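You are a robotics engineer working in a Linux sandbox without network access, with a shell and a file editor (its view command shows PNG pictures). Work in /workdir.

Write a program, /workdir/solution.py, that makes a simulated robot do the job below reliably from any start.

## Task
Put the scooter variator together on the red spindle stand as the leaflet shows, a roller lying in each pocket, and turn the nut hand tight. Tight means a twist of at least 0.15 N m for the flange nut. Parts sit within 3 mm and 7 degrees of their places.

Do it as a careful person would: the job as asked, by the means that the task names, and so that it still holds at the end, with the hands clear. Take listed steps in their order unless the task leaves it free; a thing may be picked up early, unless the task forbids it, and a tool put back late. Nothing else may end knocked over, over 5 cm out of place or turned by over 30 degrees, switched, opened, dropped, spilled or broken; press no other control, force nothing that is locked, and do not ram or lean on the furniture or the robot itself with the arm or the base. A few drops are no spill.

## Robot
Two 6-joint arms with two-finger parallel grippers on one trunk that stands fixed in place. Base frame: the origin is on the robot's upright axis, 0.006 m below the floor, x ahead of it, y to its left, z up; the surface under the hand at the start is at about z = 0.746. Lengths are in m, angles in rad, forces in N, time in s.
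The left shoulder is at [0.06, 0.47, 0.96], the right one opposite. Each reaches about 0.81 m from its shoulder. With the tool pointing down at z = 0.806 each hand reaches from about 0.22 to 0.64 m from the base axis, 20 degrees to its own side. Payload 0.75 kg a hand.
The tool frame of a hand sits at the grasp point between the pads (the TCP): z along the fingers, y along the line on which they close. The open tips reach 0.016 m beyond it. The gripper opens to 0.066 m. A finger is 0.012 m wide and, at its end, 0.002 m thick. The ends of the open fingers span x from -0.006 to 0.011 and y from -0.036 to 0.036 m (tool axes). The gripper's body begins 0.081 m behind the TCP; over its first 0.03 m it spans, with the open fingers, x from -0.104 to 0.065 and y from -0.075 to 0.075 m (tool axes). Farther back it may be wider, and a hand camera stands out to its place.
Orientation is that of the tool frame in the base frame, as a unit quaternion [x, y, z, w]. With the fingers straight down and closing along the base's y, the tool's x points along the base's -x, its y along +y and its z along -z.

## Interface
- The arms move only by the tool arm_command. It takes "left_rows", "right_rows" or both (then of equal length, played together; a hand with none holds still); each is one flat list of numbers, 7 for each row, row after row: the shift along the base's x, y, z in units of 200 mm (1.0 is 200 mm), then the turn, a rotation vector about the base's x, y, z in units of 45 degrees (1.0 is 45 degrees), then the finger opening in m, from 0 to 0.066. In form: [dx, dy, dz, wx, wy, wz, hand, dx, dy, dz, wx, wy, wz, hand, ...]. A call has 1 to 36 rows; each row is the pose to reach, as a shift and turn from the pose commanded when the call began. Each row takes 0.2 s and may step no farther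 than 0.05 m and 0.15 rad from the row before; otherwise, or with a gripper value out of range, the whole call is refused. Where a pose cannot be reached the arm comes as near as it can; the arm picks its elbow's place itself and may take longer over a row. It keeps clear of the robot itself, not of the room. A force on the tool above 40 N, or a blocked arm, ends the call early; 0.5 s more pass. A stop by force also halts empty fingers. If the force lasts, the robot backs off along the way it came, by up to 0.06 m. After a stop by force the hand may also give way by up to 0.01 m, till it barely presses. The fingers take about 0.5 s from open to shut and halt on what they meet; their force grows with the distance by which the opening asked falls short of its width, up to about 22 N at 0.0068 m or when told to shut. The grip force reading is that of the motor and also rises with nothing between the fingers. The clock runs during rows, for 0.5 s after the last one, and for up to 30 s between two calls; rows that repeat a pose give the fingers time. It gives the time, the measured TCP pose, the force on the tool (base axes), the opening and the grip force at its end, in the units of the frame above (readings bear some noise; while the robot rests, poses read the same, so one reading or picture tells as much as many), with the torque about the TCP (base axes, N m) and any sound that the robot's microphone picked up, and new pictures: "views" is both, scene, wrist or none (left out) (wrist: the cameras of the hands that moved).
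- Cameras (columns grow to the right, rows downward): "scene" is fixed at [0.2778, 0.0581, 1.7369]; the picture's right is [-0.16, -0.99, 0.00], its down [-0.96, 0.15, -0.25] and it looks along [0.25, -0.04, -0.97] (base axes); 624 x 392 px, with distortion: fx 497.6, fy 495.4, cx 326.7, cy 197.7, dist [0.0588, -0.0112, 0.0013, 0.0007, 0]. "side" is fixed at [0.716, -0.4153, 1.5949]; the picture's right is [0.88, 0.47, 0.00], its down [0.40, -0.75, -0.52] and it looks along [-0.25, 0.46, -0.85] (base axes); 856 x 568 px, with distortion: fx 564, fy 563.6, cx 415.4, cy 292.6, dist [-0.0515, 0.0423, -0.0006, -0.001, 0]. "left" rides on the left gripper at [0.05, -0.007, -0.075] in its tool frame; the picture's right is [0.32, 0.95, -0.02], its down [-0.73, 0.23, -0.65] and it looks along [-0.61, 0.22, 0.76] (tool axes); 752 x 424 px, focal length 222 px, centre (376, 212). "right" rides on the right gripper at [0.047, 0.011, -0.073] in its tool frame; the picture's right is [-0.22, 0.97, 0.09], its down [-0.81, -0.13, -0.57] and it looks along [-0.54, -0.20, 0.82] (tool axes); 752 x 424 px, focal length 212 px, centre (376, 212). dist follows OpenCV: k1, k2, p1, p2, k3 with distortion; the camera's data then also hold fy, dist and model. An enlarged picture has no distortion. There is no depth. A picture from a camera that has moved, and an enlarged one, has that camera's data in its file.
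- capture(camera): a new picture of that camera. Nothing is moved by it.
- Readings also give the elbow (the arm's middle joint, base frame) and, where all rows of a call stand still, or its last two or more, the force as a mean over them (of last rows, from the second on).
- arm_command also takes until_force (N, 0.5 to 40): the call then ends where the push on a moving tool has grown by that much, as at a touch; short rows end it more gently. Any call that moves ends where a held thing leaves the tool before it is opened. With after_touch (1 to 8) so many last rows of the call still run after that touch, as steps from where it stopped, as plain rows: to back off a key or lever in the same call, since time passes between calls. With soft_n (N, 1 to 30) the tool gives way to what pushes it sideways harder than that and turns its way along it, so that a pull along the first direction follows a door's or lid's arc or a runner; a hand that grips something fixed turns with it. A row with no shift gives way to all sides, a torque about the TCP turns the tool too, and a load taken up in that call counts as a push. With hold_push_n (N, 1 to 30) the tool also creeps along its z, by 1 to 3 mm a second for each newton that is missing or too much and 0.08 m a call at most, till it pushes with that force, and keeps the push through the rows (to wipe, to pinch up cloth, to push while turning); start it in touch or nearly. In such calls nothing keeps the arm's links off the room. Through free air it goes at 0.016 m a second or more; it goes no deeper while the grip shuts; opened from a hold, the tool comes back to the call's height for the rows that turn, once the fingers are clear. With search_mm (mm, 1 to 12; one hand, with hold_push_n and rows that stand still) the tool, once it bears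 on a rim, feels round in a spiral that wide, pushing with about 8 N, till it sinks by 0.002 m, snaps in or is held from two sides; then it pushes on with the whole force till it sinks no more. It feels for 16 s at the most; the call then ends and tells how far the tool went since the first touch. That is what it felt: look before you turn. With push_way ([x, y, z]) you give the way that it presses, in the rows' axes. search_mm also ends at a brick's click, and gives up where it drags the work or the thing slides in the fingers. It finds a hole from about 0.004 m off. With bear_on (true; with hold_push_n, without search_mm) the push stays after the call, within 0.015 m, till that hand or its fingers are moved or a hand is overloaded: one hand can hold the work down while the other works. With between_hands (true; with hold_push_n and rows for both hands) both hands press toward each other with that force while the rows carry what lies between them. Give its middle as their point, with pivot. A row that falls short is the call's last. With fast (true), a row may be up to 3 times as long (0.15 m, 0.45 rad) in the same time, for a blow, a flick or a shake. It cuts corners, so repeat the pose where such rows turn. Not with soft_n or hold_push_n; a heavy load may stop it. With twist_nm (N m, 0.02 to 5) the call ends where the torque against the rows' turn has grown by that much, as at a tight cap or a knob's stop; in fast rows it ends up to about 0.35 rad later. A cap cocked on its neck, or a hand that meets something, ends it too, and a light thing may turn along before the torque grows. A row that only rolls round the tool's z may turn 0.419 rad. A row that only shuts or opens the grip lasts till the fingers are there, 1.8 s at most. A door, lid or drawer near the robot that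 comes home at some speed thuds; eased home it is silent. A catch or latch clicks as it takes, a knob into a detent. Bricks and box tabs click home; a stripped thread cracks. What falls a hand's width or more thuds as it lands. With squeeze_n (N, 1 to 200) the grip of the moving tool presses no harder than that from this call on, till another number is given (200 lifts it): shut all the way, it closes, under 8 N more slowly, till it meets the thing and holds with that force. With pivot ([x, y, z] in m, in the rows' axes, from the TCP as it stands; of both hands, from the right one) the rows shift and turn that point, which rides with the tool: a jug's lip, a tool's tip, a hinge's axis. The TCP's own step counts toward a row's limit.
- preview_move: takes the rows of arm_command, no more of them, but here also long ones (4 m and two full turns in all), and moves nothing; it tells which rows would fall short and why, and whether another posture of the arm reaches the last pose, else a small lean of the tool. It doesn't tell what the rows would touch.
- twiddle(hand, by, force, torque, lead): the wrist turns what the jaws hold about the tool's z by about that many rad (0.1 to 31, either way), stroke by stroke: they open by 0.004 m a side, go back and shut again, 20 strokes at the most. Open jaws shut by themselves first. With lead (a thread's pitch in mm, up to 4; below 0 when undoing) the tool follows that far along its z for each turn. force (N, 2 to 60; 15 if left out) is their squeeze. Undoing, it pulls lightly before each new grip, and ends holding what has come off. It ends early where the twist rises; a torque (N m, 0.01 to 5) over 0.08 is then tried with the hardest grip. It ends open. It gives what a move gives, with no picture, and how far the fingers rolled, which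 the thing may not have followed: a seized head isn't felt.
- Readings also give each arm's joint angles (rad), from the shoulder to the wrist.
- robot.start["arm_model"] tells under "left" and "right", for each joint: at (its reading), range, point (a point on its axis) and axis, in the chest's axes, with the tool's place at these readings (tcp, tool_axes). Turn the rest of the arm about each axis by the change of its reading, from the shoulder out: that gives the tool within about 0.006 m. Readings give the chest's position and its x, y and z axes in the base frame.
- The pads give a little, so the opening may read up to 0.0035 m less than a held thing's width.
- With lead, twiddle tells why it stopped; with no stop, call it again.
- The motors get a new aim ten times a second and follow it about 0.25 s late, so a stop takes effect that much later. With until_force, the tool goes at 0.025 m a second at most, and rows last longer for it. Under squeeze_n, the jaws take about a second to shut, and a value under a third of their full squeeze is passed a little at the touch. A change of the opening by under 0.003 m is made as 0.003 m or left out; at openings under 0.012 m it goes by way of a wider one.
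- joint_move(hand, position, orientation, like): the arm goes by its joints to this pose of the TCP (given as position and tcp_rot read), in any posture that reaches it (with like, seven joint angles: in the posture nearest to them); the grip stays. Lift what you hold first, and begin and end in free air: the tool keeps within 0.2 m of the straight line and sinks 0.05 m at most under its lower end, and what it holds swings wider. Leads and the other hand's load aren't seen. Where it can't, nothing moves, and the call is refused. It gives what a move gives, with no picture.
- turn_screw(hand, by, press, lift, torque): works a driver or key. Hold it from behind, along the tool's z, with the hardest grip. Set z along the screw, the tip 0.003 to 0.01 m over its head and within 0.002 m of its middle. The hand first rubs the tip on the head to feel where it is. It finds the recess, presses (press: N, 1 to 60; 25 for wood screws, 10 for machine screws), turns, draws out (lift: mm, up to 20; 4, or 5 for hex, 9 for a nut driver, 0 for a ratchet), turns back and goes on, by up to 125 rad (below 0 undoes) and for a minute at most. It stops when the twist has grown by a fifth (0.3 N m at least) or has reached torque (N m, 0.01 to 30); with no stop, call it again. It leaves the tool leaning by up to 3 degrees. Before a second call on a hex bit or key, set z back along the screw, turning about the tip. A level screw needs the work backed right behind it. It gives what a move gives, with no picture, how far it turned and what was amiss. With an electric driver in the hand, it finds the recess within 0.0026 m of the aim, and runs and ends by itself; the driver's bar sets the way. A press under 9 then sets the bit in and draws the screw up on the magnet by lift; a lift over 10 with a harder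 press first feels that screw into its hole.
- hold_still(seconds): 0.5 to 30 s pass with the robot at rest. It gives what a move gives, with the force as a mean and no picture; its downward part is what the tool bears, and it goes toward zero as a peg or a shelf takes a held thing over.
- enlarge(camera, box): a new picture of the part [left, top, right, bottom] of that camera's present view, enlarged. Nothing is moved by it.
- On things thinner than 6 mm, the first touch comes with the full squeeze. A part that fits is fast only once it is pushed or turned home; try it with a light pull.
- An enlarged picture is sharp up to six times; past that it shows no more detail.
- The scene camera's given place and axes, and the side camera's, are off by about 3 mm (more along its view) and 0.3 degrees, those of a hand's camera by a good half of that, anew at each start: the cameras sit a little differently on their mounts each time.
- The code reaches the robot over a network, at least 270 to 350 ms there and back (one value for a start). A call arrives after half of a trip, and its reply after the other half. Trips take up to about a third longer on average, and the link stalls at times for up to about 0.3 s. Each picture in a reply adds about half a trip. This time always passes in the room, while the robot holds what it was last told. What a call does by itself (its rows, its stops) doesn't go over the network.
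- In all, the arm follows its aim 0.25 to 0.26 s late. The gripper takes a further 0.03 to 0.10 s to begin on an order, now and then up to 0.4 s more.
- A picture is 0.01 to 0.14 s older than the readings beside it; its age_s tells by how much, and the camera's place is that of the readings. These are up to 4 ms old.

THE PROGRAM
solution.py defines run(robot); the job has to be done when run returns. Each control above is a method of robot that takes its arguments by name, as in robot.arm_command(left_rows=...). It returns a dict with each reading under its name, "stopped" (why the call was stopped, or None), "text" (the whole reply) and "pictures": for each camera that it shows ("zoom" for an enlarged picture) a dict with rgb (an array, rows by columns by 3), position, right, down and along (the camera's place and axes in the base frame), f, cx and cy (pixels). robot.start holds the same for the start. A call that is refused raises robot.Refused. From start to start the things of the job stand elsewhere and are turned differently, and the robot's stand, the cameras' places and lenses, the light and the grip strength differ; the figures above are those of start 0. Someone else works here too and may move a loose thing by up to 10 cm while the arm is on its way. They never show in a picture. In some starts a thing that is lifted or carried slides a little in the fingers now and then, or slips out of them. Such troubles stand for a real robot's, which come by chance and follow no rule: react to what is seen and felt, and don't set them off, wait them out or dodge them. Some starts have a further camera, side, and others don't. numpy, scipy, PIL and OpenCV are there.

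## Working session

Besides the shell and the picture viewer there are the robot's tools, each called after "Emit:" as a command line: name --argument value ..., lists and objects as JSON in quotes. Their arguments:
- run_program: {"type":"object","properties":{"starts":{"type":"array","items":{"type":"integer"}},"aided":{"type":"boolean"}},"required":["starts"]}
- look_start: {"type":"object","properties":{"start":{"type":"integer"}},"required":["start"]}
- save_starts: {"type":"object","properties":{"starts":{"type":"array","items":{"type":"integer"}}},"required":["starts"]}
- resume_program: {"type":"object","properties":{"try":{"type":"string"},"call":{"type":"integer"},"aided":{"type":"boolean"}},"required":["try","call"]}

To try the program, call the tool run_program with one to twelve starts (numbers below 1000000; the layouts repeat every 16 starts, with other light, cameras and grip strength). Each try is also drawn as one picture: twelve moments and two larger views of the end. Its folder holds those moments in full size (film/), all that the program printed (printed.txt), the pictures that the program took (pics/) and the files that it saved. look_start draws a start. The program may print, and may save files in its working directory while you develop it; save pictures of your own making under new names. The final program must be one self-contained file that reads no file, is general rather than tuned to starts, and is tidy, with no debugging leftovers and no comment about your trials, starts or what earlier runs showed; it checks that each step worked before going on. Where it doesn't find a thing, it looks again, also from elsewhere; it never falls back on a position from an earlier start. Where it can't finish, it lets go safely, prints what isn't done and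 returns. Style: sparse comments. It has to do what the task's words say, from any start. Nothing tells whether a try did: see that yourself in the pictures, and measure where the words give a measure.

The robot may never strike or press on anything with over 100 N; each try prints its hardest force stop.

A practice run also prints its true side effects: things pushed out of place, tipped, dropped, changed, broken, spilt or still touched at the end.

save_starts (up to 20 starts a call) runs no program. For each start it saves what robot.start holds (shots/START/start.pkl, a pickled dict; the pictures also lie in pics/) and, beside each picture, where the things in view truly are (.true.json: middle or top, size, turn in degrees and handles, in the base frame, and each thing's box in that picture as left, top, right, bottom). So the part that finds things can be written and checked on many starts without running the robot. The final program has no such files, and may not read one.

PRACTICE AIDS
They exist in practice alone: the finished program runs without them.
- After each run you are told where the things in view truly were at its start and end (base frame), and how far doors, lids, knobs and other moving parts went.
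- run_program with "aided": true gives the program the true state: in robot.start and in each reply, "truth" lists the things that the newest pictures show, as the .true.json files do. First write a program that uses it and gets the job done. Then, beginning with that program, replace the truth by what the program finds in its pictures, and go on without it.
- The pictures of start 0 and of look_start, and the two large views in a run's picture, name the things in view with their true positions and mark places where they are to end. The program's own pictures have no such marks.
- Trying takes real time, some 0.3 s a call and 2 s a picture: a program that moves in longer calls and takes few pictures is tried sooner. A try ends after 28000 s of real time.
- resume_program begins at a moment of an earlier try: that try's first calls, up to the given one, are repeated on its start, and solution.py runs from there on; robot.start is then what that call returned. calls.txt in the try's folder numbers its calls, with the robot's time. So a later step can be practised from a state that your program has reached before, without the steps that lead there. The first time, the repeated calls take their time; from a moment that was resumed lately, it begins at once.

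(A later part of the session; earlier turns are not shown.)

View /workdir/pics/a.png

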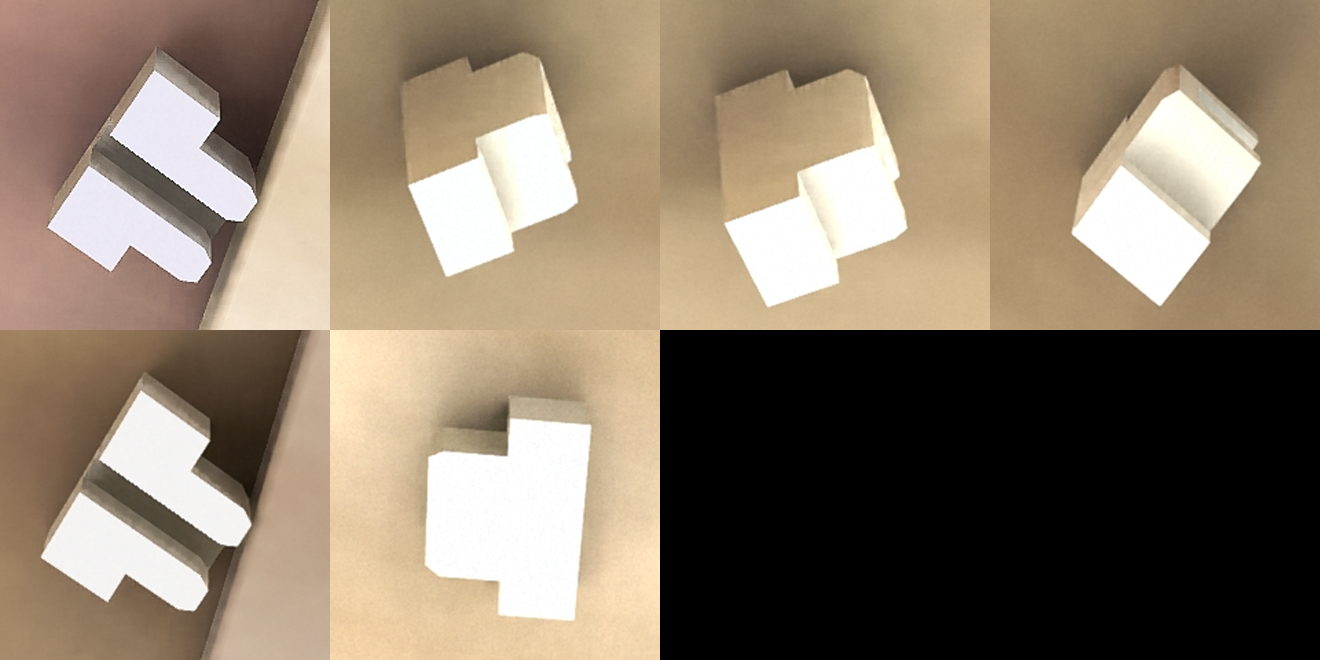

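```bash
cd /workdir && wc -l src/*.py && cat src/h_bench.py
```

```text
   91 src/a_geom.py
  117 src/b_shape.py
  128 src/c_parts.py
  244 src/d_vision.py
  282 src/e_arm.py
  120 src/g_survey.py
  506 src/h_bench.py
  410 src/i_job.py
 1898 total


# ---------------------------------------------------------------- the bench

WORK_PLACE = np.array([0.32, 0.0])   # both hands reach the spindle from straight above here
PLINTH = np.array([(x, y, z) for x, z in product((0.11, 0.15, 0.185, 0.207), (0.765, 0.795, 0.825, 0.85))
                   for y in np.arange(-0.5, 0.5, 0.012) if x > 0.2 or z > 0.84])   # the robot's own base, with a margin
LIKELY, SURE = 0.95, 1.2   # qualities of a fit


def cheapest(options, surcharge, name, least=8.0):
    """The option (cost, ...) whose cost is least with a surcharge that is only worked out where it matters."""
    best = None
    for cost, *option in sorted(options, key=lambda option: option[0]):
        if cost >= least:
            break
        cost += surcharge(*option)
        if cost < least:
            best, least = option, cost
    if best is None:
        raise Trouble(f'the arm cannot get at the {name}')
    trace('cheapest', name, least)
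    return best


class Part:
    def __init__(self, kind, T, quality=SURE, seat=None):
        self.kind, self.T, self.quality, self.seat = kind, T, quality, seat
        self.hold = None


class Bench:
    """What is known of the stand and the parts, and the ways to look at them."""

    def __init__(self, robot):
        self.robot = robot
        self.arms = [Arm(robot, 'left'), Arm(robot, 'right')]
        self.arm, self.witness = self.arms[0], None
        self.rescale(NOMINAL_SCALE)
        self.stand, self.spin, self.table = None, 0.0, 0.746
        self.sightings, self.stand_places, self.calibrated, self.misfit = [], [], [], 0.0
        self.loose, self.fitted, self.tour, self.tight, self.attempt = [], [], [], False, 0

    def rescale(self, scale):
        self.scale, self.k, self.shapes = scale, scale * MM, part_shapes(scale)

    @property
    def axle(self):
        """The stand's frame, turned with the sheave."""
        return pose(rot(EZ * self.spin), self.stand[:3, 3])

    def on_stand(self, kind):
        return [part for part in self.fitted if part.kind == kind]

    def middle(self, part):
        return apply(part.T, self.shapes[part.kind].centre)

    def lying_about(self, kind):
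        return [part for part in self.loose if part.kind == kind]

    def undone(self):
        return [kind for kind, count in COUNTS.items() if len(self.on_stand(kind)) < count]

    def missing(self, kind):
        return sum(part.kind == kind and part.quality >= SURE for part in self.loose + self.fitted) < COUNTS[kind]

    # ------------------------------------------------------------ getting about

    def park(self, arm):
        self.travel(arm, pose(attitude(-arm.sign * 70 * DEG), [0.2, arm.sign * 0.33, 1.0]))

    def switch(self, arm):
        if arm is not self.arm:
            self.park(self.arm)
            self.arm = arm
        return arm

    def arm_for(self, point):
        """Gives the turn to the arm that gets at a point more easily."""
        if abs(point[1]) < 0.07 and apart(point, self.arm.chain.shoulder) < 0.58:
            return self.arm
        return self.switch(min(self.arms, key=lambda arm: apart(point, arm.chain.shoulder)))

    def travel(self, arm, T, height=0.16, step=0.026):
        def raised(A):
            return arm.within_reach(shifted(A, EZ * max(0, self.table + height - A[2, 3])), 0.012)

        if arm.T[2, 3] < self.table + height - 0.01:
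            arm.line(raised(arm.T), 0.7 * step)
        if arm.adrift:
            arm.sync()
        arm.swing(raised(T), step)
        if norm(gap(arm.T, T)[:3]) > 0.01:
            arm.line(T, 0.6 * step)

    def facing(self, arm, point, distance, turn=0.0, tilt=0.0):
        while tilt < 65 * DEG:
            R = attitude(arm.bearing(point), tilt) @ rot(EZ * turn)
            T = pose(R, point - R @ (TIP + EZ * distance))
            if arm.slack(T) > 0.025:
                return T
            tilt += 3 * DEG
        raise Trouble('a place to look at is out of reach')

    def overlook(self, arm, point, radius):
        """A picture of a spot from well above, with the fingers out of the way."""
        for tilt in np.arange(0, 65, 3) * DEG:
            R = attitude(arm.bearing(point), tilt)
            T = pose(R, point - R @ (arm.mount[:3, 3] + 0.32 * rot(-EY * 13 * DEG) @ EZ))
            if arm.slack(T) > 0.03:
                break
        arm.order = WIDE
        self.travel(arm, arm.within_reach(T))
        return arm.look(point, radius)

    # ------------------------------------------------------------ the stand

    def assembly(self, veil=None):
        """The stand with its parts; a large part that may or may not be on it is named as the veil."""
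        foot = self.shapes['spindle' if self.on_stand('sheave') else 'stand']
        veils = [(self.shapes[veil], spun(0, LEVEL[veil] * self.k))] if veil in LARGE else []
        return Group([(foot, np.eye(4))] + [(self.shapes[p.kind], p.seat) for p in self.fitted if p.kind != 'roller'], veils)

    def past_stand(self, view):
        """The same view, for things that the stand may hide in part."""
        view.blockers = view.blockers + [(self.assembly(), self.axle)]
        return view

    def note_stand(self, T):
        self.spin, self.witness = heading(T[:3, 0]), self.arm
        self.stand = pose(self.stand[:3, :3] if self.on_stand('sheave') else rot(EZ * self.spin), T[:3, 3])
        for part in self.fitted:
            part.T = self.axle @ part.seat

    def find_stand(self, arm, veil=None):
        near = [] if self.stand is None else [self.stand[:2, 3]]
        for x, y in near + [(0.5, 0), (0.38, 0), (0.6, 0), (0.5, 0.15), (0.5, -0.15), (0.28, 0)]:
            wide = self.overlook(arm, np.array([x, y, self.table]), 1)
            for point in red_patches(wide, self.table + 0.015)[:3]:
                view = arm.look(point + 0.015 * EZ, 0.1)
                guesses = [pose(rot(EZ * a * DEG), wide.on_level(wide.project(point), point[2] + z) - 0.015 * EZ)
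                           for a in range(0, 120 if self.on_stand('sheave') else 90, 5) for z in (-0.024, 0, 0.024)]
                fit = locate(view, self.assembly(veil), guesses, 0.04, stiffness(0.03, 5 * DEG), 8)
                if fit.score > 0.55 and fit.count > 100:
                    self.note_stand(fit.T)
                    self.stand_places.append(self.stand)
                    return
        raise Trouble('the stand is nowhere to be seen')

    def sight_stand(self, arm, distance, turn=0.0, tilt=0.0):
        """Adds a sighting of the bare stand to the calibration."""
        for _ in range(3):
            centre = apply(self.stand, (0, 0, 0.03))
            arm.order = WIDE
            self.travel(arm, self.facing(arm, centre, distance, turn, tilt))
            first = not any(seen[0] is arm for seen in self.sightings)
            view = arm.look(centre, 0.1 if first else 0.085)
            guesses = [self.stand @ spun(a * DEG, z) for a in range(-12, 13, 4) for z in (-0.01, 0, 0.01)]
            fit = locate(view, self.shapes['stand'], guesses, 0.06 if first else 0.03, stiffness(0.03, 5 * DEG))
            if fit.score > 0.55:
                seen = inv(view.T) @ fit.T
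                seen[:3, 3] /= self.scale
                self.sightings.append([arm, arm.q, seen, len(self.stand_places) - 1])
                if not self.calibrate():
                    self.stand_places.append(pose(rot(EZ * heading(fit.T[:3, 0])), fit.T[:3, 3]))
                    self.sightings[-1][3] += 1
                    self.calibrate()
                return
            self.find_stand(arm)
        raise Trouble('the stand does not show clearly')

    def calibrate(self):
        """Fits the joints' offsets, the parts' scale and the stand's places to the sightings; tells if they agree."""
        def take(x):
            for arm, own in zip(self.arms, x[2:30].reshape(2, 14)):
                arm.offsets, arm.shift = own[:6] * [0.7, 0.7, 0.7, 2.5, 2.5, 4] * DEG, own[6:9] * 5 * MM
                arm.bend = moved(np.eye(4), np.r_[own[9:12] * 1.2 * MM, own[12:] * 0.4 * DEG, 0])
            places = [moved(T, np.r_[own[:2] * 0.1, self.table + 0.05 * x[1] - T[2, 3], 0, 0, own[2]])
                      for T, own in zip(self.stand_places, x[30:].reshape(-1, 3))]
            return NOMINAL_SCALE + 0.025 * x[0], places

        def misses(x):
            scale, places = take(x)
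            gaps = [gap(places[i], arm.pose_at(q) @ arm.mount @ pose(seen[:3, :3], seen[:3, 3] * scale))
                    for arm, q, seen, i in self.sightings]
            return np.r_[np.ravel(gaps / np.repeat([0.5 * MM, 0.2 * DEG], 3)), x]

        result = least_squares(misses, np.zeros(30 + 3 * len(self.stand_places)), method='lm', xtol=1e-3, ftol=1e-3)
        scale, places = take(result.x)
        trace('cal', 2 * result.cost, scale, places[-1][:3, 3] * 1e3)
        self.rescale(scale)
        self.note_stand(places[-1])
        self.table = self.stand[2, 3]
        before, self.misfit = self.misfit, 2 * result.cost
        return self.misfit < before + 25

    def check_stand(self, arm, *blockers, veil=None, doubt=4 * MM):
        """Looks at the stand from where the hand is; what shows of it corrects its place."""
        view, model = arm.look(apply(self.stand, (0, 0, 0.055)), 0.07), self.assembly(veil)
        view.blockers += blockers
        if blockers and len(view.shown(model, self.axle)[0]) < 100:
            return view
        guesses = [self.axle @ spun(a * DEG) for a in (-6, 0, 6)]
        fit = locate(view, model, guesses, 4 * doubt, stiffness(doubt, [1.3 * doubt, 1.3 * doubt, 20 * doubt]), 3)
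        if fit.score < 0.45:
            raise Trouble('the stand is not where it was')
        self.note_stand(fit.T)
        return view

    def visit_stand(self, arm, veil=None):
        for attempt in range(3):
            if attempt:
                self.find_stand(arm, veil)
            arm.order = WIDE
            self.travel(arm, self.facing(arm, apply(self.stand, (0, 0, 96 * self.k)), 0.052), 0.145)
            with suppress(Trouble):
                return self.check_stand(arm, veil=veil, doubt=(4 + 2 * attempt) * MM)
        raise Trouble('the stand does not show clearly')

    def fetch_stand(self):
        """Pulls the stand to the work place."""
        def look():
            return self.visit_stand(arm) if self.calibrated[1:] else self.sight_stand(arm, 0.105)

        for attempt in range(8):
            if apart(self.stand[:3, 3], WORK_PLACE) < (0.015 if attempt else 0.025):
                return
            arm = self.arm_for(self.stand[:3, 3])
            if not any(seen[0] is arm for seen in self.sightings):
                self.sight_stand(arm, 0.17)
            before, goal = self.stand[:3, 3], self.next_stop(arm, WORK_PLACE)
            look()
            if apart(before, self.stand[:3, 3]) < 0.015:
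                self.drag(arm, goal)
                look()
        raise Trouble('the stand does not come within reach')

    def next_stop(self, arm, goal):
        """Where to pull the stand on its way to a goal so that it keeps to the bare mat."""
        here = self.stand[:2, 3]
        if apart(here, goal) < 0.05:
            return goal
        view = self.past_stand(self.overlook(arm, np.r_[(here + goal) / 2, self.table], 0.2))
        grid = np.mgrid[-40:41, -40:41, :1].reshape(3, -1).T * 0.005 + np.r_[(here + goal) / 2, self.table + 0.003]
        grid = grid[view.inside(view.project(grid)) & view.clear(grid) & (np.abs(apply(inv(self.stand), grid)).max(1) > 0.068)]
        colours = view.colours(grid)
        taken = grid[(colours[:, 1] < 1.15 * colours[:, 0]) & (redness(colours) < 0.11), :2]

        def scraping(stop):
            way = np.vstack([np.linspace(here, stop, 12), np.linspace(stop, goal, 12)])
            out = np.abs((taken[:, None] - way) @ self.stand[:2, :2]).max(2).min(1)
            return (np.maximum(0, 0.072 - out) ** 2).sum()

        aside = toward(heading(goal - here) + 90 * DEG)[:2]
        stops = [(0.0, goal)] + [(0.001 + 0.02 * abs(d), here + (goal - here) * share + aside * d)
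                                 for share in (0, 0.3, 0.6) for d in np.arange(-8, 9, 2) * 0.01 if d]
        trace('scraping', scraping(goal), min(scraping(stop) + cost for cost, stop in stops))
        return min(stops, key=lambda stop: stop[0] + scraping(stop[1]))[1]

    def drag(self, arm, goal):
        """Pulls the stand by its spindle, with a finger behind it as nearly as the arm's reach allows."""
        point = apply(self.stand, (0, 0, (90 if self.on_stand('plate') else 69 if self.fitted else 38) * self.k))
        way = np.r_[goal[:2] - point[:2], 0]
        options = []
        for yaw in arm.bearing(point) + np.arange(-90, 91, 5) * DEG:
            for tilt in np.arange(0, 49, 3) * DEG:
                R, skew = attitude(yaw, tilt), abs(toward(yaw) @ unit(way))
                past = toward(yaw) * 0.014 * np.sin(tilt)
                options.append((skew + 0.5 * tilt + 3 * max(0, tilt - 33 * DEG), pose(R, point + past - R @ TIP), skew))
        T, skew = cheapest(options, lambda T, _: 0 if arm.reaches(T) and arm.reaches(shifted(T, way)) else np.inf, 'stand')
        trace('drag', skew, angle_between(T[:3, 2], -EZ) / DEG, way * 1e3)
        arm.order = 0.045
        self.travel(arm, shifted(T, -T[:3, 2] * 0.09))
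        arm.line(shifted(T, -T[:3, 2] * 0.02))
        arm.line(T, 0.005)
        arm.settle(T, 1.5 * MM, 2 * MM, 2 * DEG, 5)
        arm.jaws(0)
        start = arm.T
        if arm.opening > 0.008:
            self.haul(arm, way * min(1, 0.02 / max(skew, 0.01) / norm(way)))
        self.note_stand(shifted(self.axle, np.r_[gap(start, arm.T)[:2], 0]))
        self.stand_places.append(self.stand)
        arm.jaws(WIDE)
        arm.line(shifted(arm.T, -arm.T[:3, 2] * 0.09))

    def haul(self, arm, way):
        start, along, pull = arm.T, unit(way), unit(way) * 5
        for _ in range(30):
            done = gap(start, arm.T)[:3] @ along
            if done > norm(way) - 0.004:
                break
            goal = shifted(start, along * min(done + 0.025, norm(way)))
            q = arm.joints_for(goal, arm.q)
            give = arm.chain.jacobian(q)[:3].T @ pull / [43, 265, 227, 78, 37, 10.4]
            aim = arm.chain.fk(arm.lead(q, np.clip((q - arm.q) / 0.004, -1, 1)) + give)
            arm.command([moved(arm.aim, gap(arm.aim, aim) * j / 4) for j in range(1, 5)])
            pull = pull + gap(arm.T, goal)[:3] * [80, 80, 40]
        arm.relax()

    # ------------------------------------------------------------ the loose parts

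    def tiles(self, arm, bearings, distances):
        """Points on the table, in a zigzag of rays from the arm's shoulder."""
        points = [arm.chain.shoulder + toward(-arm.sign * bearing * DEG) * distance
                  for i, bearing in enumerate(bearings) for distance in distances[::(-1) ** i]]
        return [np.r_[point[:2], self.table] for point in points if point[0] > 0.2]

    def plan_tour(self, near):
        """Plans two rounds of the whole table from different viewpoints, beginning near a point."""
        self.tour = []
        for bearings, distances in (((-8, 17, 42, 64), (0.23, 0.35, 0.47, 0.59, 0.71)), ((5, 30, 54), (0.29, 0.41, 0.53, 0.65))):
            points = [p for arm in self.arms for p in self.tiles(arm, bearings, distances) if p[1] * arm.sign > -0.07]
            self.tour += sorted(points + [self.stand[:3, 3]], key=lambda p: apart(p, near) + 0.15 * (p[1] * near[1] < -0.005))

    def survey(self, arm, point, radius=0.095):
        view = self.past_stand(self.overlook(arm, point, radius))
        for large, size, most in ((True, 0.045, 4), (False, 0.012, 20)):
            kinds = [kind for kind in self.undone() if (kind in LARGE) == large]
            self.scan(arm, view, kinds, busy_spots(view, self.table + 0.018, size)[:most], self.table)
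        if apart(point, self.stand[:3, 3]) < 0.015 and self.missing(self.undone()[0]):
            self.search_stand(arm, self.undone()[0])

    def search_stand(self, arm, kind):
        """Looks for a part that has fallen onto the stand."""
        view = self.past_stand(self.overlook(arm, apply(self.stand, (0, 0, 0.03)), 0.12 if kind in LARGE else 0.09))
        grid = np.mgrid[-6:7, -6:7, :1].reshape(3, -1).T * 1.4 * min(self.shapes[kind].radius, 0.035)
        on_sheave = [(58, 0.06), (38, 0.045)] if self.on_stand('sheave') and kind != 'roller' else []
        for level, extent in on_sheave + [(14, 0.085)]:
            spots = apply(self.stand, grid[np.linalg.norm(grid, axis=1) < extent] + EZ * (level + 10) * self.k)
            self.scan(arm, view, [kind], spots if kind in LARGE else spots[view.clear(spots)], self.table + level * self.k)

    def rivals(self, view, part):
        """The known parts that a newly seen one may be taken for."""
        centre, radius = self.middle(part), self.shapes[part.kind].radius
        return [p for p in self.loose + self.fitted if norm(self.middle(p) - centre) < 0.013
                or p.kind == part.kind and view.apart(self.middle(p), centre) < 0.85 * radius]

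    def look_again(self, arm, part, close):
        """An enlargement from where the hand is, or from close by, where the hand's shade brings out a white part."""
        lookout, centre = arm.T, self.middle(part)
        if close:
            self.travel(arm, self.facing(arm, centre, 0.085))
        view = self.past_stand(arm.look(centre, self.shapes[part.kind].radius + 0.015))
        if close:
            self.travel(arm, lookout)
        return view

    def scan(self, arm, view, kinds, spots, floor):
        """Notes the parts that show at the spots of a view and again in a second picture."""
        def likeliest(view, point):
            fits = {kind: recognise(view, kind, self.shapes[kind], point, floor, min(self.shapes[kind].radius, 0.035))
                    for kind in kinds if self.missing(kind)}
            kind = max(fits, key=lambda kind: fits[kind].quality)
            return Part(kind, fits[kind].T, fits[kind].quality)

        enlarged = []
        for spot in spots:
            if not any(map(self.missing, kinds)):
                return
            if any(p.quality >= SURE and apart(self.middle(p), spot) < self.shapes[p.kind].radius for p in self.loose):
                continue
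            part, close = likeliest(view, spot), washed_out(view, spot) and apart(spot, arm.chain.shoulder) < 0.62
            if part.quality < (0.55 if close else 0.75) or any(view.apart(self.middle(part), c) < 0.003 for c in enlarged):
                continue
            enlarged.append(self.middle(part))
            part = likeliest(self.look_again(arm, part, close), enlarged[-1])
            if part.quality < LIKELY:
                continue
            part.quality += (SURE - LIKELY) * close
            rivals = self.rivals(view, part)
            trace('seen', part.kind, part.quality, self.middle(part) * 1e3, angle_between(part.T[:3, 2], EZ) / DEG, [(p.kind, round(p.quality, 2)) for p in rivals], close)
            if all(p in self.loose and p.quality < part.quality for p in rivals):
                self.loose = [p for p in self.loose if p not in rivals] + [part]

    def find(self, kind):
        while not self.lying_about(kind):
            if not self.tour:
                raise Defeat(f'a {kind} is nowhere to be found')
            point = self.tour.pop(0)
            self.survey(self.arm_for(point), point)
        return max(self.lying_about(kind), key=lambda p: min(p.quality, SURE) - 0.1 * apart(p.T[:3, 3], self.stand[:3, 3]))

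    def upended(self, arm, kind, T):
        """The same pose of a round part, taken with its upper or nearer end as its top and its y axis level."""
        centre = self.shapes[kind].centre
        up = EZ - 0.3 * toward(arm.bearing(T[:3, 3]))
        z = T[:3, 2] * np.sign(T[:3, 2] @ up)
        y = unit(np.cross(z, up if z[2] > 0.99 else EZ))
        return pose(np.c_[np.cross(y, z), y, z], apply(T, centre)) @ pose(None, -centre)

    def note_part(self, arm, part, fit):
        if fit.score < 0.5 or fit.quality < 0.75:
            raise Trouble(f'the {part.kind} is not where it was')
        part.T = self.upended(arm, part.kind, fit.T) if part.kind in ROUND else fit.T

    def inspect(self, arm, part):
        """Sees from close by how a part lies; a doubtful one is first looked at from farther off."""
        shape, sure, turn = self.shapes[part.kind], part.quality >= SURE, (0, 0, 70, -70)[self.attempt % 4] * DEG
        for distance in (0.16, 0.085)[sure:]:
            centre = self.middle(part)
            foot = apply(part.T, shape.points)[:, 2].min()
            floor = foot - 0.006 if apart(centre, self.stand[:3, 3]) < 0.09 else self.table
            arm.order = WIDE
            self.travel(arm, self.facing(arm, centre + 0.4 * shape.radius * toward(arm.bearing(centre) - turn), distance, turn))
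            view = self.past_stand(arm.look(centre, shape.radius * 0.85 + 0.018))
            anew = recognise(view, part.kind, shape, centre, floor, 0.014)
            same = locate(view, shape, [part.T], 0.008, stiffness(0.006, [DEG, DEG, 10 * DEG]))
            self.note_part(arm, part, same if sure and same.quality > 1 and same.support > 1.2 * anew.support else anew)

    def spot(self, arm, part):
        shape, centre = self.shapes[part.kind], self.middle(part)
        view = self.past_stand(arm.look(centre, shape.radius * 0.85 + 0.008))
        guesses = [shifted(part.T, unit(view.eye - centre) * d) for d in (-0.005, 0, 0.005)]
        self.note_part(arm, part, locate(view, shape, guesses, 0.008, stiffness(0.006, 10 * DEG)))

    # ------------------------------------------------------------ the fitted parts

    def pocket(self, angle, radius, flip):
        lying = rot(EZ * flip * DEG) @ rot(-EY * 90 * DEG)
        return spun(angle * DEG, LEVEL['roller'] * self.k) @ pose(lying, EX * radius * self.k)

    def seats(self, kind):
        """The free places for such a part in the axle's frame."""
        level = LEVEL[kind] * self.k
        if kind == 'roller':
            seats = [self.pocket(a, 28, flip) for a in range(30, 360, 60) for flip in (90, -90)]
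        elif kind == 'piece':
            seats = [spun(a * DEG, level) @ pose(None, EX * 40.4 * self.k) for a in (0, 120, 240)]
        else:
            return [spun(a * DEG, level) for a in range(0, 360, 120 if kind == 'plate' else 15)]
        return [seat for seat in seats if all(norm(gap(seat, p.seat)[:3]) > 0.012 for p in self.on_stand(kind))]

    def entered(self, kind, T):
        """The seat toward which a part in that pose has already got some of the way, if any."""
        for seat in sorted(self.seats(kind), key=lambda seat: norm(gap(self.axle @ seat, T)[3:]))[:kind != 'roller']:
            miss = gap(self.axle @ seat, T)
            if norm(miss[:2]) < 0.005 and T[2, 2] > 0.9 and miss[2] < (ENTRIES[kind][0] - 2) * self.k:
                return seat
        return None

    def take_stock(self, arm, kind):
        """Sees which parts of a kind sit in their places; those that are on the stand amiss count as loose."""
        self.fitted = [part for part in self.fitted if part.kind != kind]
        self.loose = [part for part in self.loose if apart(self.middle(part), self.stand[:3, 3]) > 0.055]
        view = self.past_stand(self.visit_stand(arm, kind))
        if kind == 'roller':
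            return self.check_pockets(arm, view)
        for seat in self.seats(kind)[:COUNTS[kind]]:
            self.check_seat(arm, view, kind, seat)

    def check_seat(self, arm, view, kind, seat):
        def plausible(fit):
            return colour_share(view, kind, apply(fit.T, body_points(shape))) > 0.4

        shape, home = self.shapes[kind], self.axle @ seat
        guesses = [home @ spun(a * DEG, rise * self.k) for rise in np.arange(0, ENTRIES[kind][0], 5)
                   for a in ([0] if kind == 'piece' else SPINS[kind])]
        rough = locate(view, shape, guesses, 0.003, stiffness([MM, MM, 3 * MM], 5 * DEG), 8, plausible)
        if rough.score < 0.5:
            return
        view = self.past_stand(arm.look(apply(rough.T, shape.centre), shape.radius * 0.85 + 0.008))
        turn = wrap(heading(rough.T[:3, 0]) - heading(home[:3, 0]), 120 * DEG)
        fit = locate(view, shape, [rough.T, home @ spun(turn)], 0.002, stiffness([MM / 2, MM / 2, 3 * MM], 3 * DEG))
        turn = wrap(heading(fit.T[:3, 0]) - heading(home[:3, 0]), 120 * DEG)
        trace('RESULT', kind, fit.score, fit.closure, gap(home, fit.T)[:3] * 1e3, angle_between(fit.T[:3, 2], EZ) / DEG, turn / DEG)
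        if fit.score < (0.6 if kind == 'nut' else 0.5):   # the bare thread has some of the nut's edges
            return
        leeway = (5 if kind == 'piece' else 3) * MM   # a piece is either down in its notch or stands 8 mm higher
        if (np.abs(gap(home, fit.T)[:3]).max() > leeway or angle_between(fit.T[:3, 2], EZ) > 7 * DEG
                or kind == 'plate' and abs(turn) > 2 * DEG or kind == 'nut' and not self.tight):
            self.loose.append(Part(kind, fit.T))
            return
        if kind == 'sheave':
            self.spin += turn
        elif kind in ('plate', 'nut'):
            seat = seat @ spun(turn)
        self.fitted.append(Part(kind, self.axle @ seat, seat=seat))

    def check_pockets(self, arm, view):
        """A pocket is filled where blue shows just as a roller at its bottom would; other blue is looked into."""
        blue = full_blue(view)
        back = np.array([9 * toward(a * DEG) + z * EZ for a in range(-50, 51, 10) for z in range(-5, 6)]) * self.k
        for angle in range(30, 360, 60):
            seat = self.pocket(angle, 25.6, 90)
            trace('pocket', angle, colour_share(view, 'roller', apply(self.axle @ seat, back)))
            if colour_share(view, 'roller', apply(self.axle @ seat, back)) > 0.6:
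                self.fitted.append(Part('roller', self.axle @ seat, seat=seat))
                blue &= ~silhouette(view, apply(self.axle @ seat, self.shapes['roller'].points), 1.5 * MM)
        level = self.table + 55 * self.k
        _, _, stats, centres = cv2.connectedComponentsWithStats(blue.astype(np.uint8))
        for area, uv in zip(stats[1:, cv2.CC_STAT_AREA], centres[1:]):
            point = view.on_level(uv, level)
            if area > (4.5 * MM * view.f / view.depth(point)) ** 2 and apart(point, self.stand[:3, 3]) < 0.06:
                trace('stray', area, point * 1e3)
                self.check_stray(arm, point)

    def check_stray(self, arm, point):
        view = self.past_stand(arm.look(point, 0.03))
        fit = max((recognise(view, 'roller', self.shapes['roller'], point, self.table + level * self.k, 0.008)
                   for level in (33, 46)), key=lambda fit: fit.support)
        if fit.quality < 0.8 or any(norm(gap(fit.T, p.T)[:3]) < 0.01 for p in self.lying_about('roller')):
            return
        under = [p for p in self.on_stand('roller') if apart(fit.T[:3, 3], p.T[:3, 3]) < 0.008]
        if not any(norm(gap(fit.T, p.T)[:3]) < 0.004 for p in under):
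            self.fitted = [p for p in self.fitted if p not in under]
            self.loose.append(Part('roller', fit.T))
```

```bash
cd /workdir && cat src/c_parts.py && cat exp/side.py && cat exp/reg.py && cat build.py
```

```text
# ---------------------------------------------------------------- the parts (drawing sizes, mm)

NOMINAL_SCALE = 0.96
MIRROR = np.diag([1.0, -1, 1])


def spindle_shape(scale):
    s = Shape(scale, 3)
    s.lathe([(0, 17.3), (18, 17.3), (18, 25), (7, 25), (7, 79.8), (5.9, 80.3), (5.9, 94.1), (5, 96), (0, 96)],
            smooth=(5,))
    return s


def stand_shape(scale):
    s = spindle_shape(scale)
    s.box((-62.5, 62.5), (-62.5, 62.5), (4.4, 15.8))
    for k in range(4):
        for z in (4.4, 15.8):
            s.line([(62.5, -58, z), (62.5, 58, z)], rot(EZ * k * 90 * DEG))
    return s


def bush_shape(scale, outer, inner, height, outer_bevel, inner_bevel):
    s = Shape(scale, 1.3)
    a, b = outer_bevel, inner_bevel
    s.lathe([(inner + b, 0), (outer - a, 0), (outer, a), (outer, height - a), (outer - a, height),
             (inner + b, height), (inner, height - b), (inner, b)])
    return s


def sheave_shape(scale):
    """One of its ribs stands on the x axis."""
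    s = Shape(scale, 2.5)
    s.lathe([(12.1, 0), (16.2, 0), (54, 10.1), (54, 13.2), (50.9, 13.2), (50.9, 34), (47.3, 34), (47.3, 13),
             (16.2, 13), (16.21, 32), (12.1, 32)], smooth=(7, 8))
    for k in range(6):
        R = rot(EZ * (30 + 60 * k) * DEG)
        for half in (R, R @ MIRROR):
            for y in (7.43, 10.57):
                s.line([(20, y, 25), (44, y, 25)], half)
            s.box((15, 46), (7.43, 10.57), (11, 25), half)
        s.line([(46.9, -6, 27), (46.9, 6, 27)], R)
    s.spacing = 1.5
    for k in range(3):
        R = rot(EZ * 120 * k * DEG)
        for y in (-1.55, 1.55):
            s.line([(38.95, y, 24), (38.95, y, 46), (47.9, y, 46), (47.9, y, 34)], R)
        s.box((38.95, 47.9), (-1.55, 1.55), (11, 46), R)
    return s


def roller_shape(scale):
    s = Shape(scale, 1.0)
    s.lathe([(2.15, -7), (6.8, -7), (8.4, -7), (9, -6.4), (9, 6.4), (8.4, 7), (6.8, 7), (2.15, 7)])
    return s


def plate_shape(scale):
    """One of its notches lies on the x axis."""
    def beside_notch(P):
        a, r = wrap(np.arctan2(P[:, 1], P[:, 0]), 120 * DEG), np.hypot(P[:, 0], P[:, 1])
        return (np.abs(r * np.sin(a)) > 6.55) | (r * np.cos(a) < 33.75)

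    s = Shape(scale, 1.8)
    s.lathe([(7.08, 0), (44.5, 0), (44.5, 2.5), (13, 2.5), (13, 15.5), (12.5, 16), (7.08, 16)], keep=beside_notch)
    for k in range(3):
        for z in (0, 2.5):
            s.line([(44, -6.44, z), (33.85, -6.44, z), (33.85, 6.44, z), (44, 6.44, z)], rot(EZ * 120 * k * DEG))
    return s


def piece_shape(scale):
    """Its slot opens along x."""
    s = Shape(scale, 0.8)
    for half in (np.eye(3), MIRROR):
        s.line([(-6, 0, 16), (-6, 9.5, 16), (5, 9.5, 16), (5, 1.8, 16), (-1.95, 1.8, 16), (-1.95, 0, 16)], half)
        for x in (-6, 5):
            s.line([(x, 9.5, 16), (x, 9.5, 8), (x, 6, 8), (x, 6, 1)], half)
        s.line([(-6, 9.5, 8), (5, 9.5, 8)], half)
        s.line([(-6, 6, 1), (5, 6, 1)], half)
        s.line([(5, 1.8, 16), (5, 1.8, 1)], half)
        s.line([(-6, 0, 0), (-6, 5, 0)], half)
        s.box((-6, 5), (1.8, 9.5), (8, 16), half)
        s.box((-6, 5), (1.8, 6), (0, 16), half)
    s.box((-6, -1.95), (-6, 6), (0, 16))
    return s


def nut_shape(scale):
    """One of its flats faces along x."""
    s = Shape(scale, 1.0)
    s.lathe([(6.32, 0), (12.5, 0), (12.5, 1.45), (9.3, 1.45), (9.2, 11.5), (6.32, 11.5)], smooth=(3, 4))
    for k in range(6):
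        R = rot(EZ * 60 * k * DEG)
        s.line([(9.53, -5.5, 11.5), (9.53, 5.5, 11.5), (9.53, 5.5, 1.5), (9.53, -5.5, 1.5)], R)
        s.box((6.6, 9.53), (-5.5, 5.5), (0, 11.5), R)
    return s


def part_shapes(scale):
    return {'stand': stand_shape(scale), 'spindle': spindle_shape(scale),
            'boss': bush_shape(scale, 12, 7.15, 35, 1, 1), 'sheave': sheave_shape(scale),
            'roller': roller_shape(scale), 'plate': plate_shape(scale), 'piece': piece_shape(scale),
            'spacer': bush_shape(scale, 13, 7.11, 9, 0.42, 0.82), 'nut': nut_shape(scale)}


COUNTS = {'boss': 1, 'sheave': 1, 'roller': 6, 'plate': 1, 'piece': 3, 'spacer': 1, 'nut': 1}   # in the leaflet's order
LARGE = ('sheave', 'plate')
ROUND = ('boss', 'roller', 'spacer')
# Height of each seat on the stand, and the heights above it at which the part has to enter something.
LEVEL = {'boss': 25, 'sheave': 25, 'roller': 47, 'plate': 57.7, 'piece': 52.2, 'spacer': 73.7, 'nut': 82.7}
ENTRIES = {'boss': [71], 'sheave': [71, 35], 'roller': [12], 'plate': [38.3, 22.3], 'piece': [19.3, 8],
           'spacer': [22.3, 6.3], 'nut': [13.3]}
# Where the fingertips pinch a part, how wide it is there and how far (degrees) the fingers may lean as it goes in.
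PINCH = {'boss': (0, 0, 27), 'sheave': (0, 0, 27), 'roller': (0, 0, 0), 'plate': (0, 0, 10), 'piece': (-0.5, 0, 11.5),
         'spacer': (0, 0, 5), 'nut': (0, 0, 6)}
WIDTH = {'boss': 24, 'sheave': 32.4, 'roller': 14, 'plate': 26, 'piece': 19, 'spacer': 26, 'nut': 19}
LEAN = {'boss': 42, 'sheave': 20, 'roller': 20, 'plate': 38, 'piece': 15, 'spacer': 30, 'nut': 3}
# The part's own directions that can point up at rest, the one for fitting first, and its distinct turns about that.
RESTS = {'boss': [EZ, EX], 'sheave': [EZ], 'roller': [EX, EZ], 'plate': [EZ], 'spacer': [EZ, EX],
         'piece': [EZ, EX, -EX, EY, -EY, -EZ], 'nut': [EZ, unit(np.array([1, 0, -0.28])), -EZ]}
SPINS = {'boss': [0], 'sheave': range(0, 120, 8), 'roller': [0], 'plate': range(0, 120, 12),
         'piece': range(0, 360, 15), 'spacer': [0], 'nut': range(0, 60, 15)}
# How far (degrees) a part may lean when it is let go on the table.
ROCK = {'boss': 12, 'sheave': 0, 'roller': 12, 'plate': 0, 'piece': 12, 'spacer': 24, 'nut': 30}
PITCH = 1.25 * MM
exec(open('/workdir/exp/off.py').read())
sys.path.append('/workdir');from mont import mont
ims=[]
for d,P in (('runs/023_start143',np.array([.668,-.155,.744])),('runs/022_start127',np.array([.668,-.154,.743]))):
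  for c in [int(l.split()[0]) for l in open(d+'/calls.txt') if l.split()[-1]=='enlarge']:
    p=json.load(open(picfile(d,c)[:-4]+'.json'))
    if p['position'][0]<.42 or p['position'][1]>0 or '127' in d and c>790:continue
    job,arm,v=at(d,c)
    if not (v.inside(v.project(P[None]),25)[0] and v.clear(P[None])[0]):continue
    sh=job.shapes['piece'];f=recognise(v,'piece',sh,P,job.table,0.02)
    print(c,'%.1f: %.2f %.2f'%(v.f/v.depth(P)*1e-3,f.score,f.closure),None if f.T is None else f.T[2,:3].round(1),end='; ')
    im=np.ascontiguousarray(v.rgb[...,::-1]);u=v.project(P);r=v.f/v.depth(P)*.022;k=110/r
    im=cv2.warpAffine(im,np.array([[k,0,110-k*u[0]],[0,k,110-k*u[1]]]),(220,220))
    if f.T is not None:
        for x in (v.project(apply(f.T,v.shown(sh,f.T)[0]))-u)*k+110:cv2.circle(im,tuple(np.rint(x).astype(int).tolist()),1,(0,0,255),-1)
    ims.append(im)
mont(ims[:18],6,220,h=220)
exec(open('/workdir/exp/off.py').read())
import time
# build: reg.py make ; test: reg.py K N
if sys.argv[1]=='make':
    S=[]
    for d in sorted(glob.glob('runs/019_start*')):
        L=open(d+'/trace.txt').read();seen=[]
        for c,k,s,cl,p in re.findall(r'(?m)^(\d+) +recognise (\w+) (\S+) (\S+) \d+ \[(.*?)\]',L):
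            p=vec(p)*MM
            if apart(p,WORK_PLACE)<.07 or sum(apart(p,o)<.006 for o in seen)>0:continue
            seen.append(p);job,arm,v=at(d,int(c));sh=job.shapes[k]
            ce=v.on_level((v.w/2,v.h/2),p[2]+sh.centre[2]) if k not in LARGE else p+sh.centre
            S.append((d[14:],int(c),k,float(s)+float(cl),picfile(d,int(c)),v.T,arm.T,ce,job.table,job.scale))
    pickle.dump(S,open('/tmp/reg.pkl','wb'));print(len(S))
else:
    for e in sys.argv[2:]:exec(e)
    R=[];t=time.time()
    for n,c,k,q,f,T,tool,ce,table,scale in pickle.load(open('/tmp/reg.pkl','rb')):
        v=View(loadpic(f[:-4]),T);v.blockers=[(finger_shape(WIDE,.7),tool)]
        fit=recognise(v,k,part_shapes(scale)[k],ce,table,.014);R.append((n,c,k,q,fit.quality,fit.support))
    pickle.dump(R,open('/tmp/reg_%s.pkl'%sys.argv[1],'wb'))
    print(sys.argv[1],'%.0fs'%(time.time()-t),{k:'%.2f'%np.mean([r[4] for r in R if r[2]==k]) for k in COUNTS},['%s_%d %s %.2f'%(r[0],r[1],r[2],r[4]) for r in R if r[4]<1.0])
import sys,glob,base64,zlib,re
# build.py final | dev [state.pkl] [extra]
s=''.join(open(f).read() for f in sorted(glob.glob('/workdir/src/*.py')))
if sys.argv[1]=='final':s=re.sub(r'(?m)^ *trace\(.*\n','',s)
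else:
    s+=''.join(open('/workdir/exp/%s.py'%f).read() for f in['dbg']+[a for a in sys.argv[2:] if '/' not in a])
    for a in sys.argv[2:]:
        if '/' in a:
            f=sorted(glob.glob(a))[-1];c=int(f.split('state_')[1][:4]);print(f,c)
            s+='\nCALL=%d\nSTATE=%r\n'%(c,base64.b64encode(zlib.compress(open(f,'rb').read())).decode())
compile(s,'s','exec');open('/workdir/solution.py','w').write(s)
```

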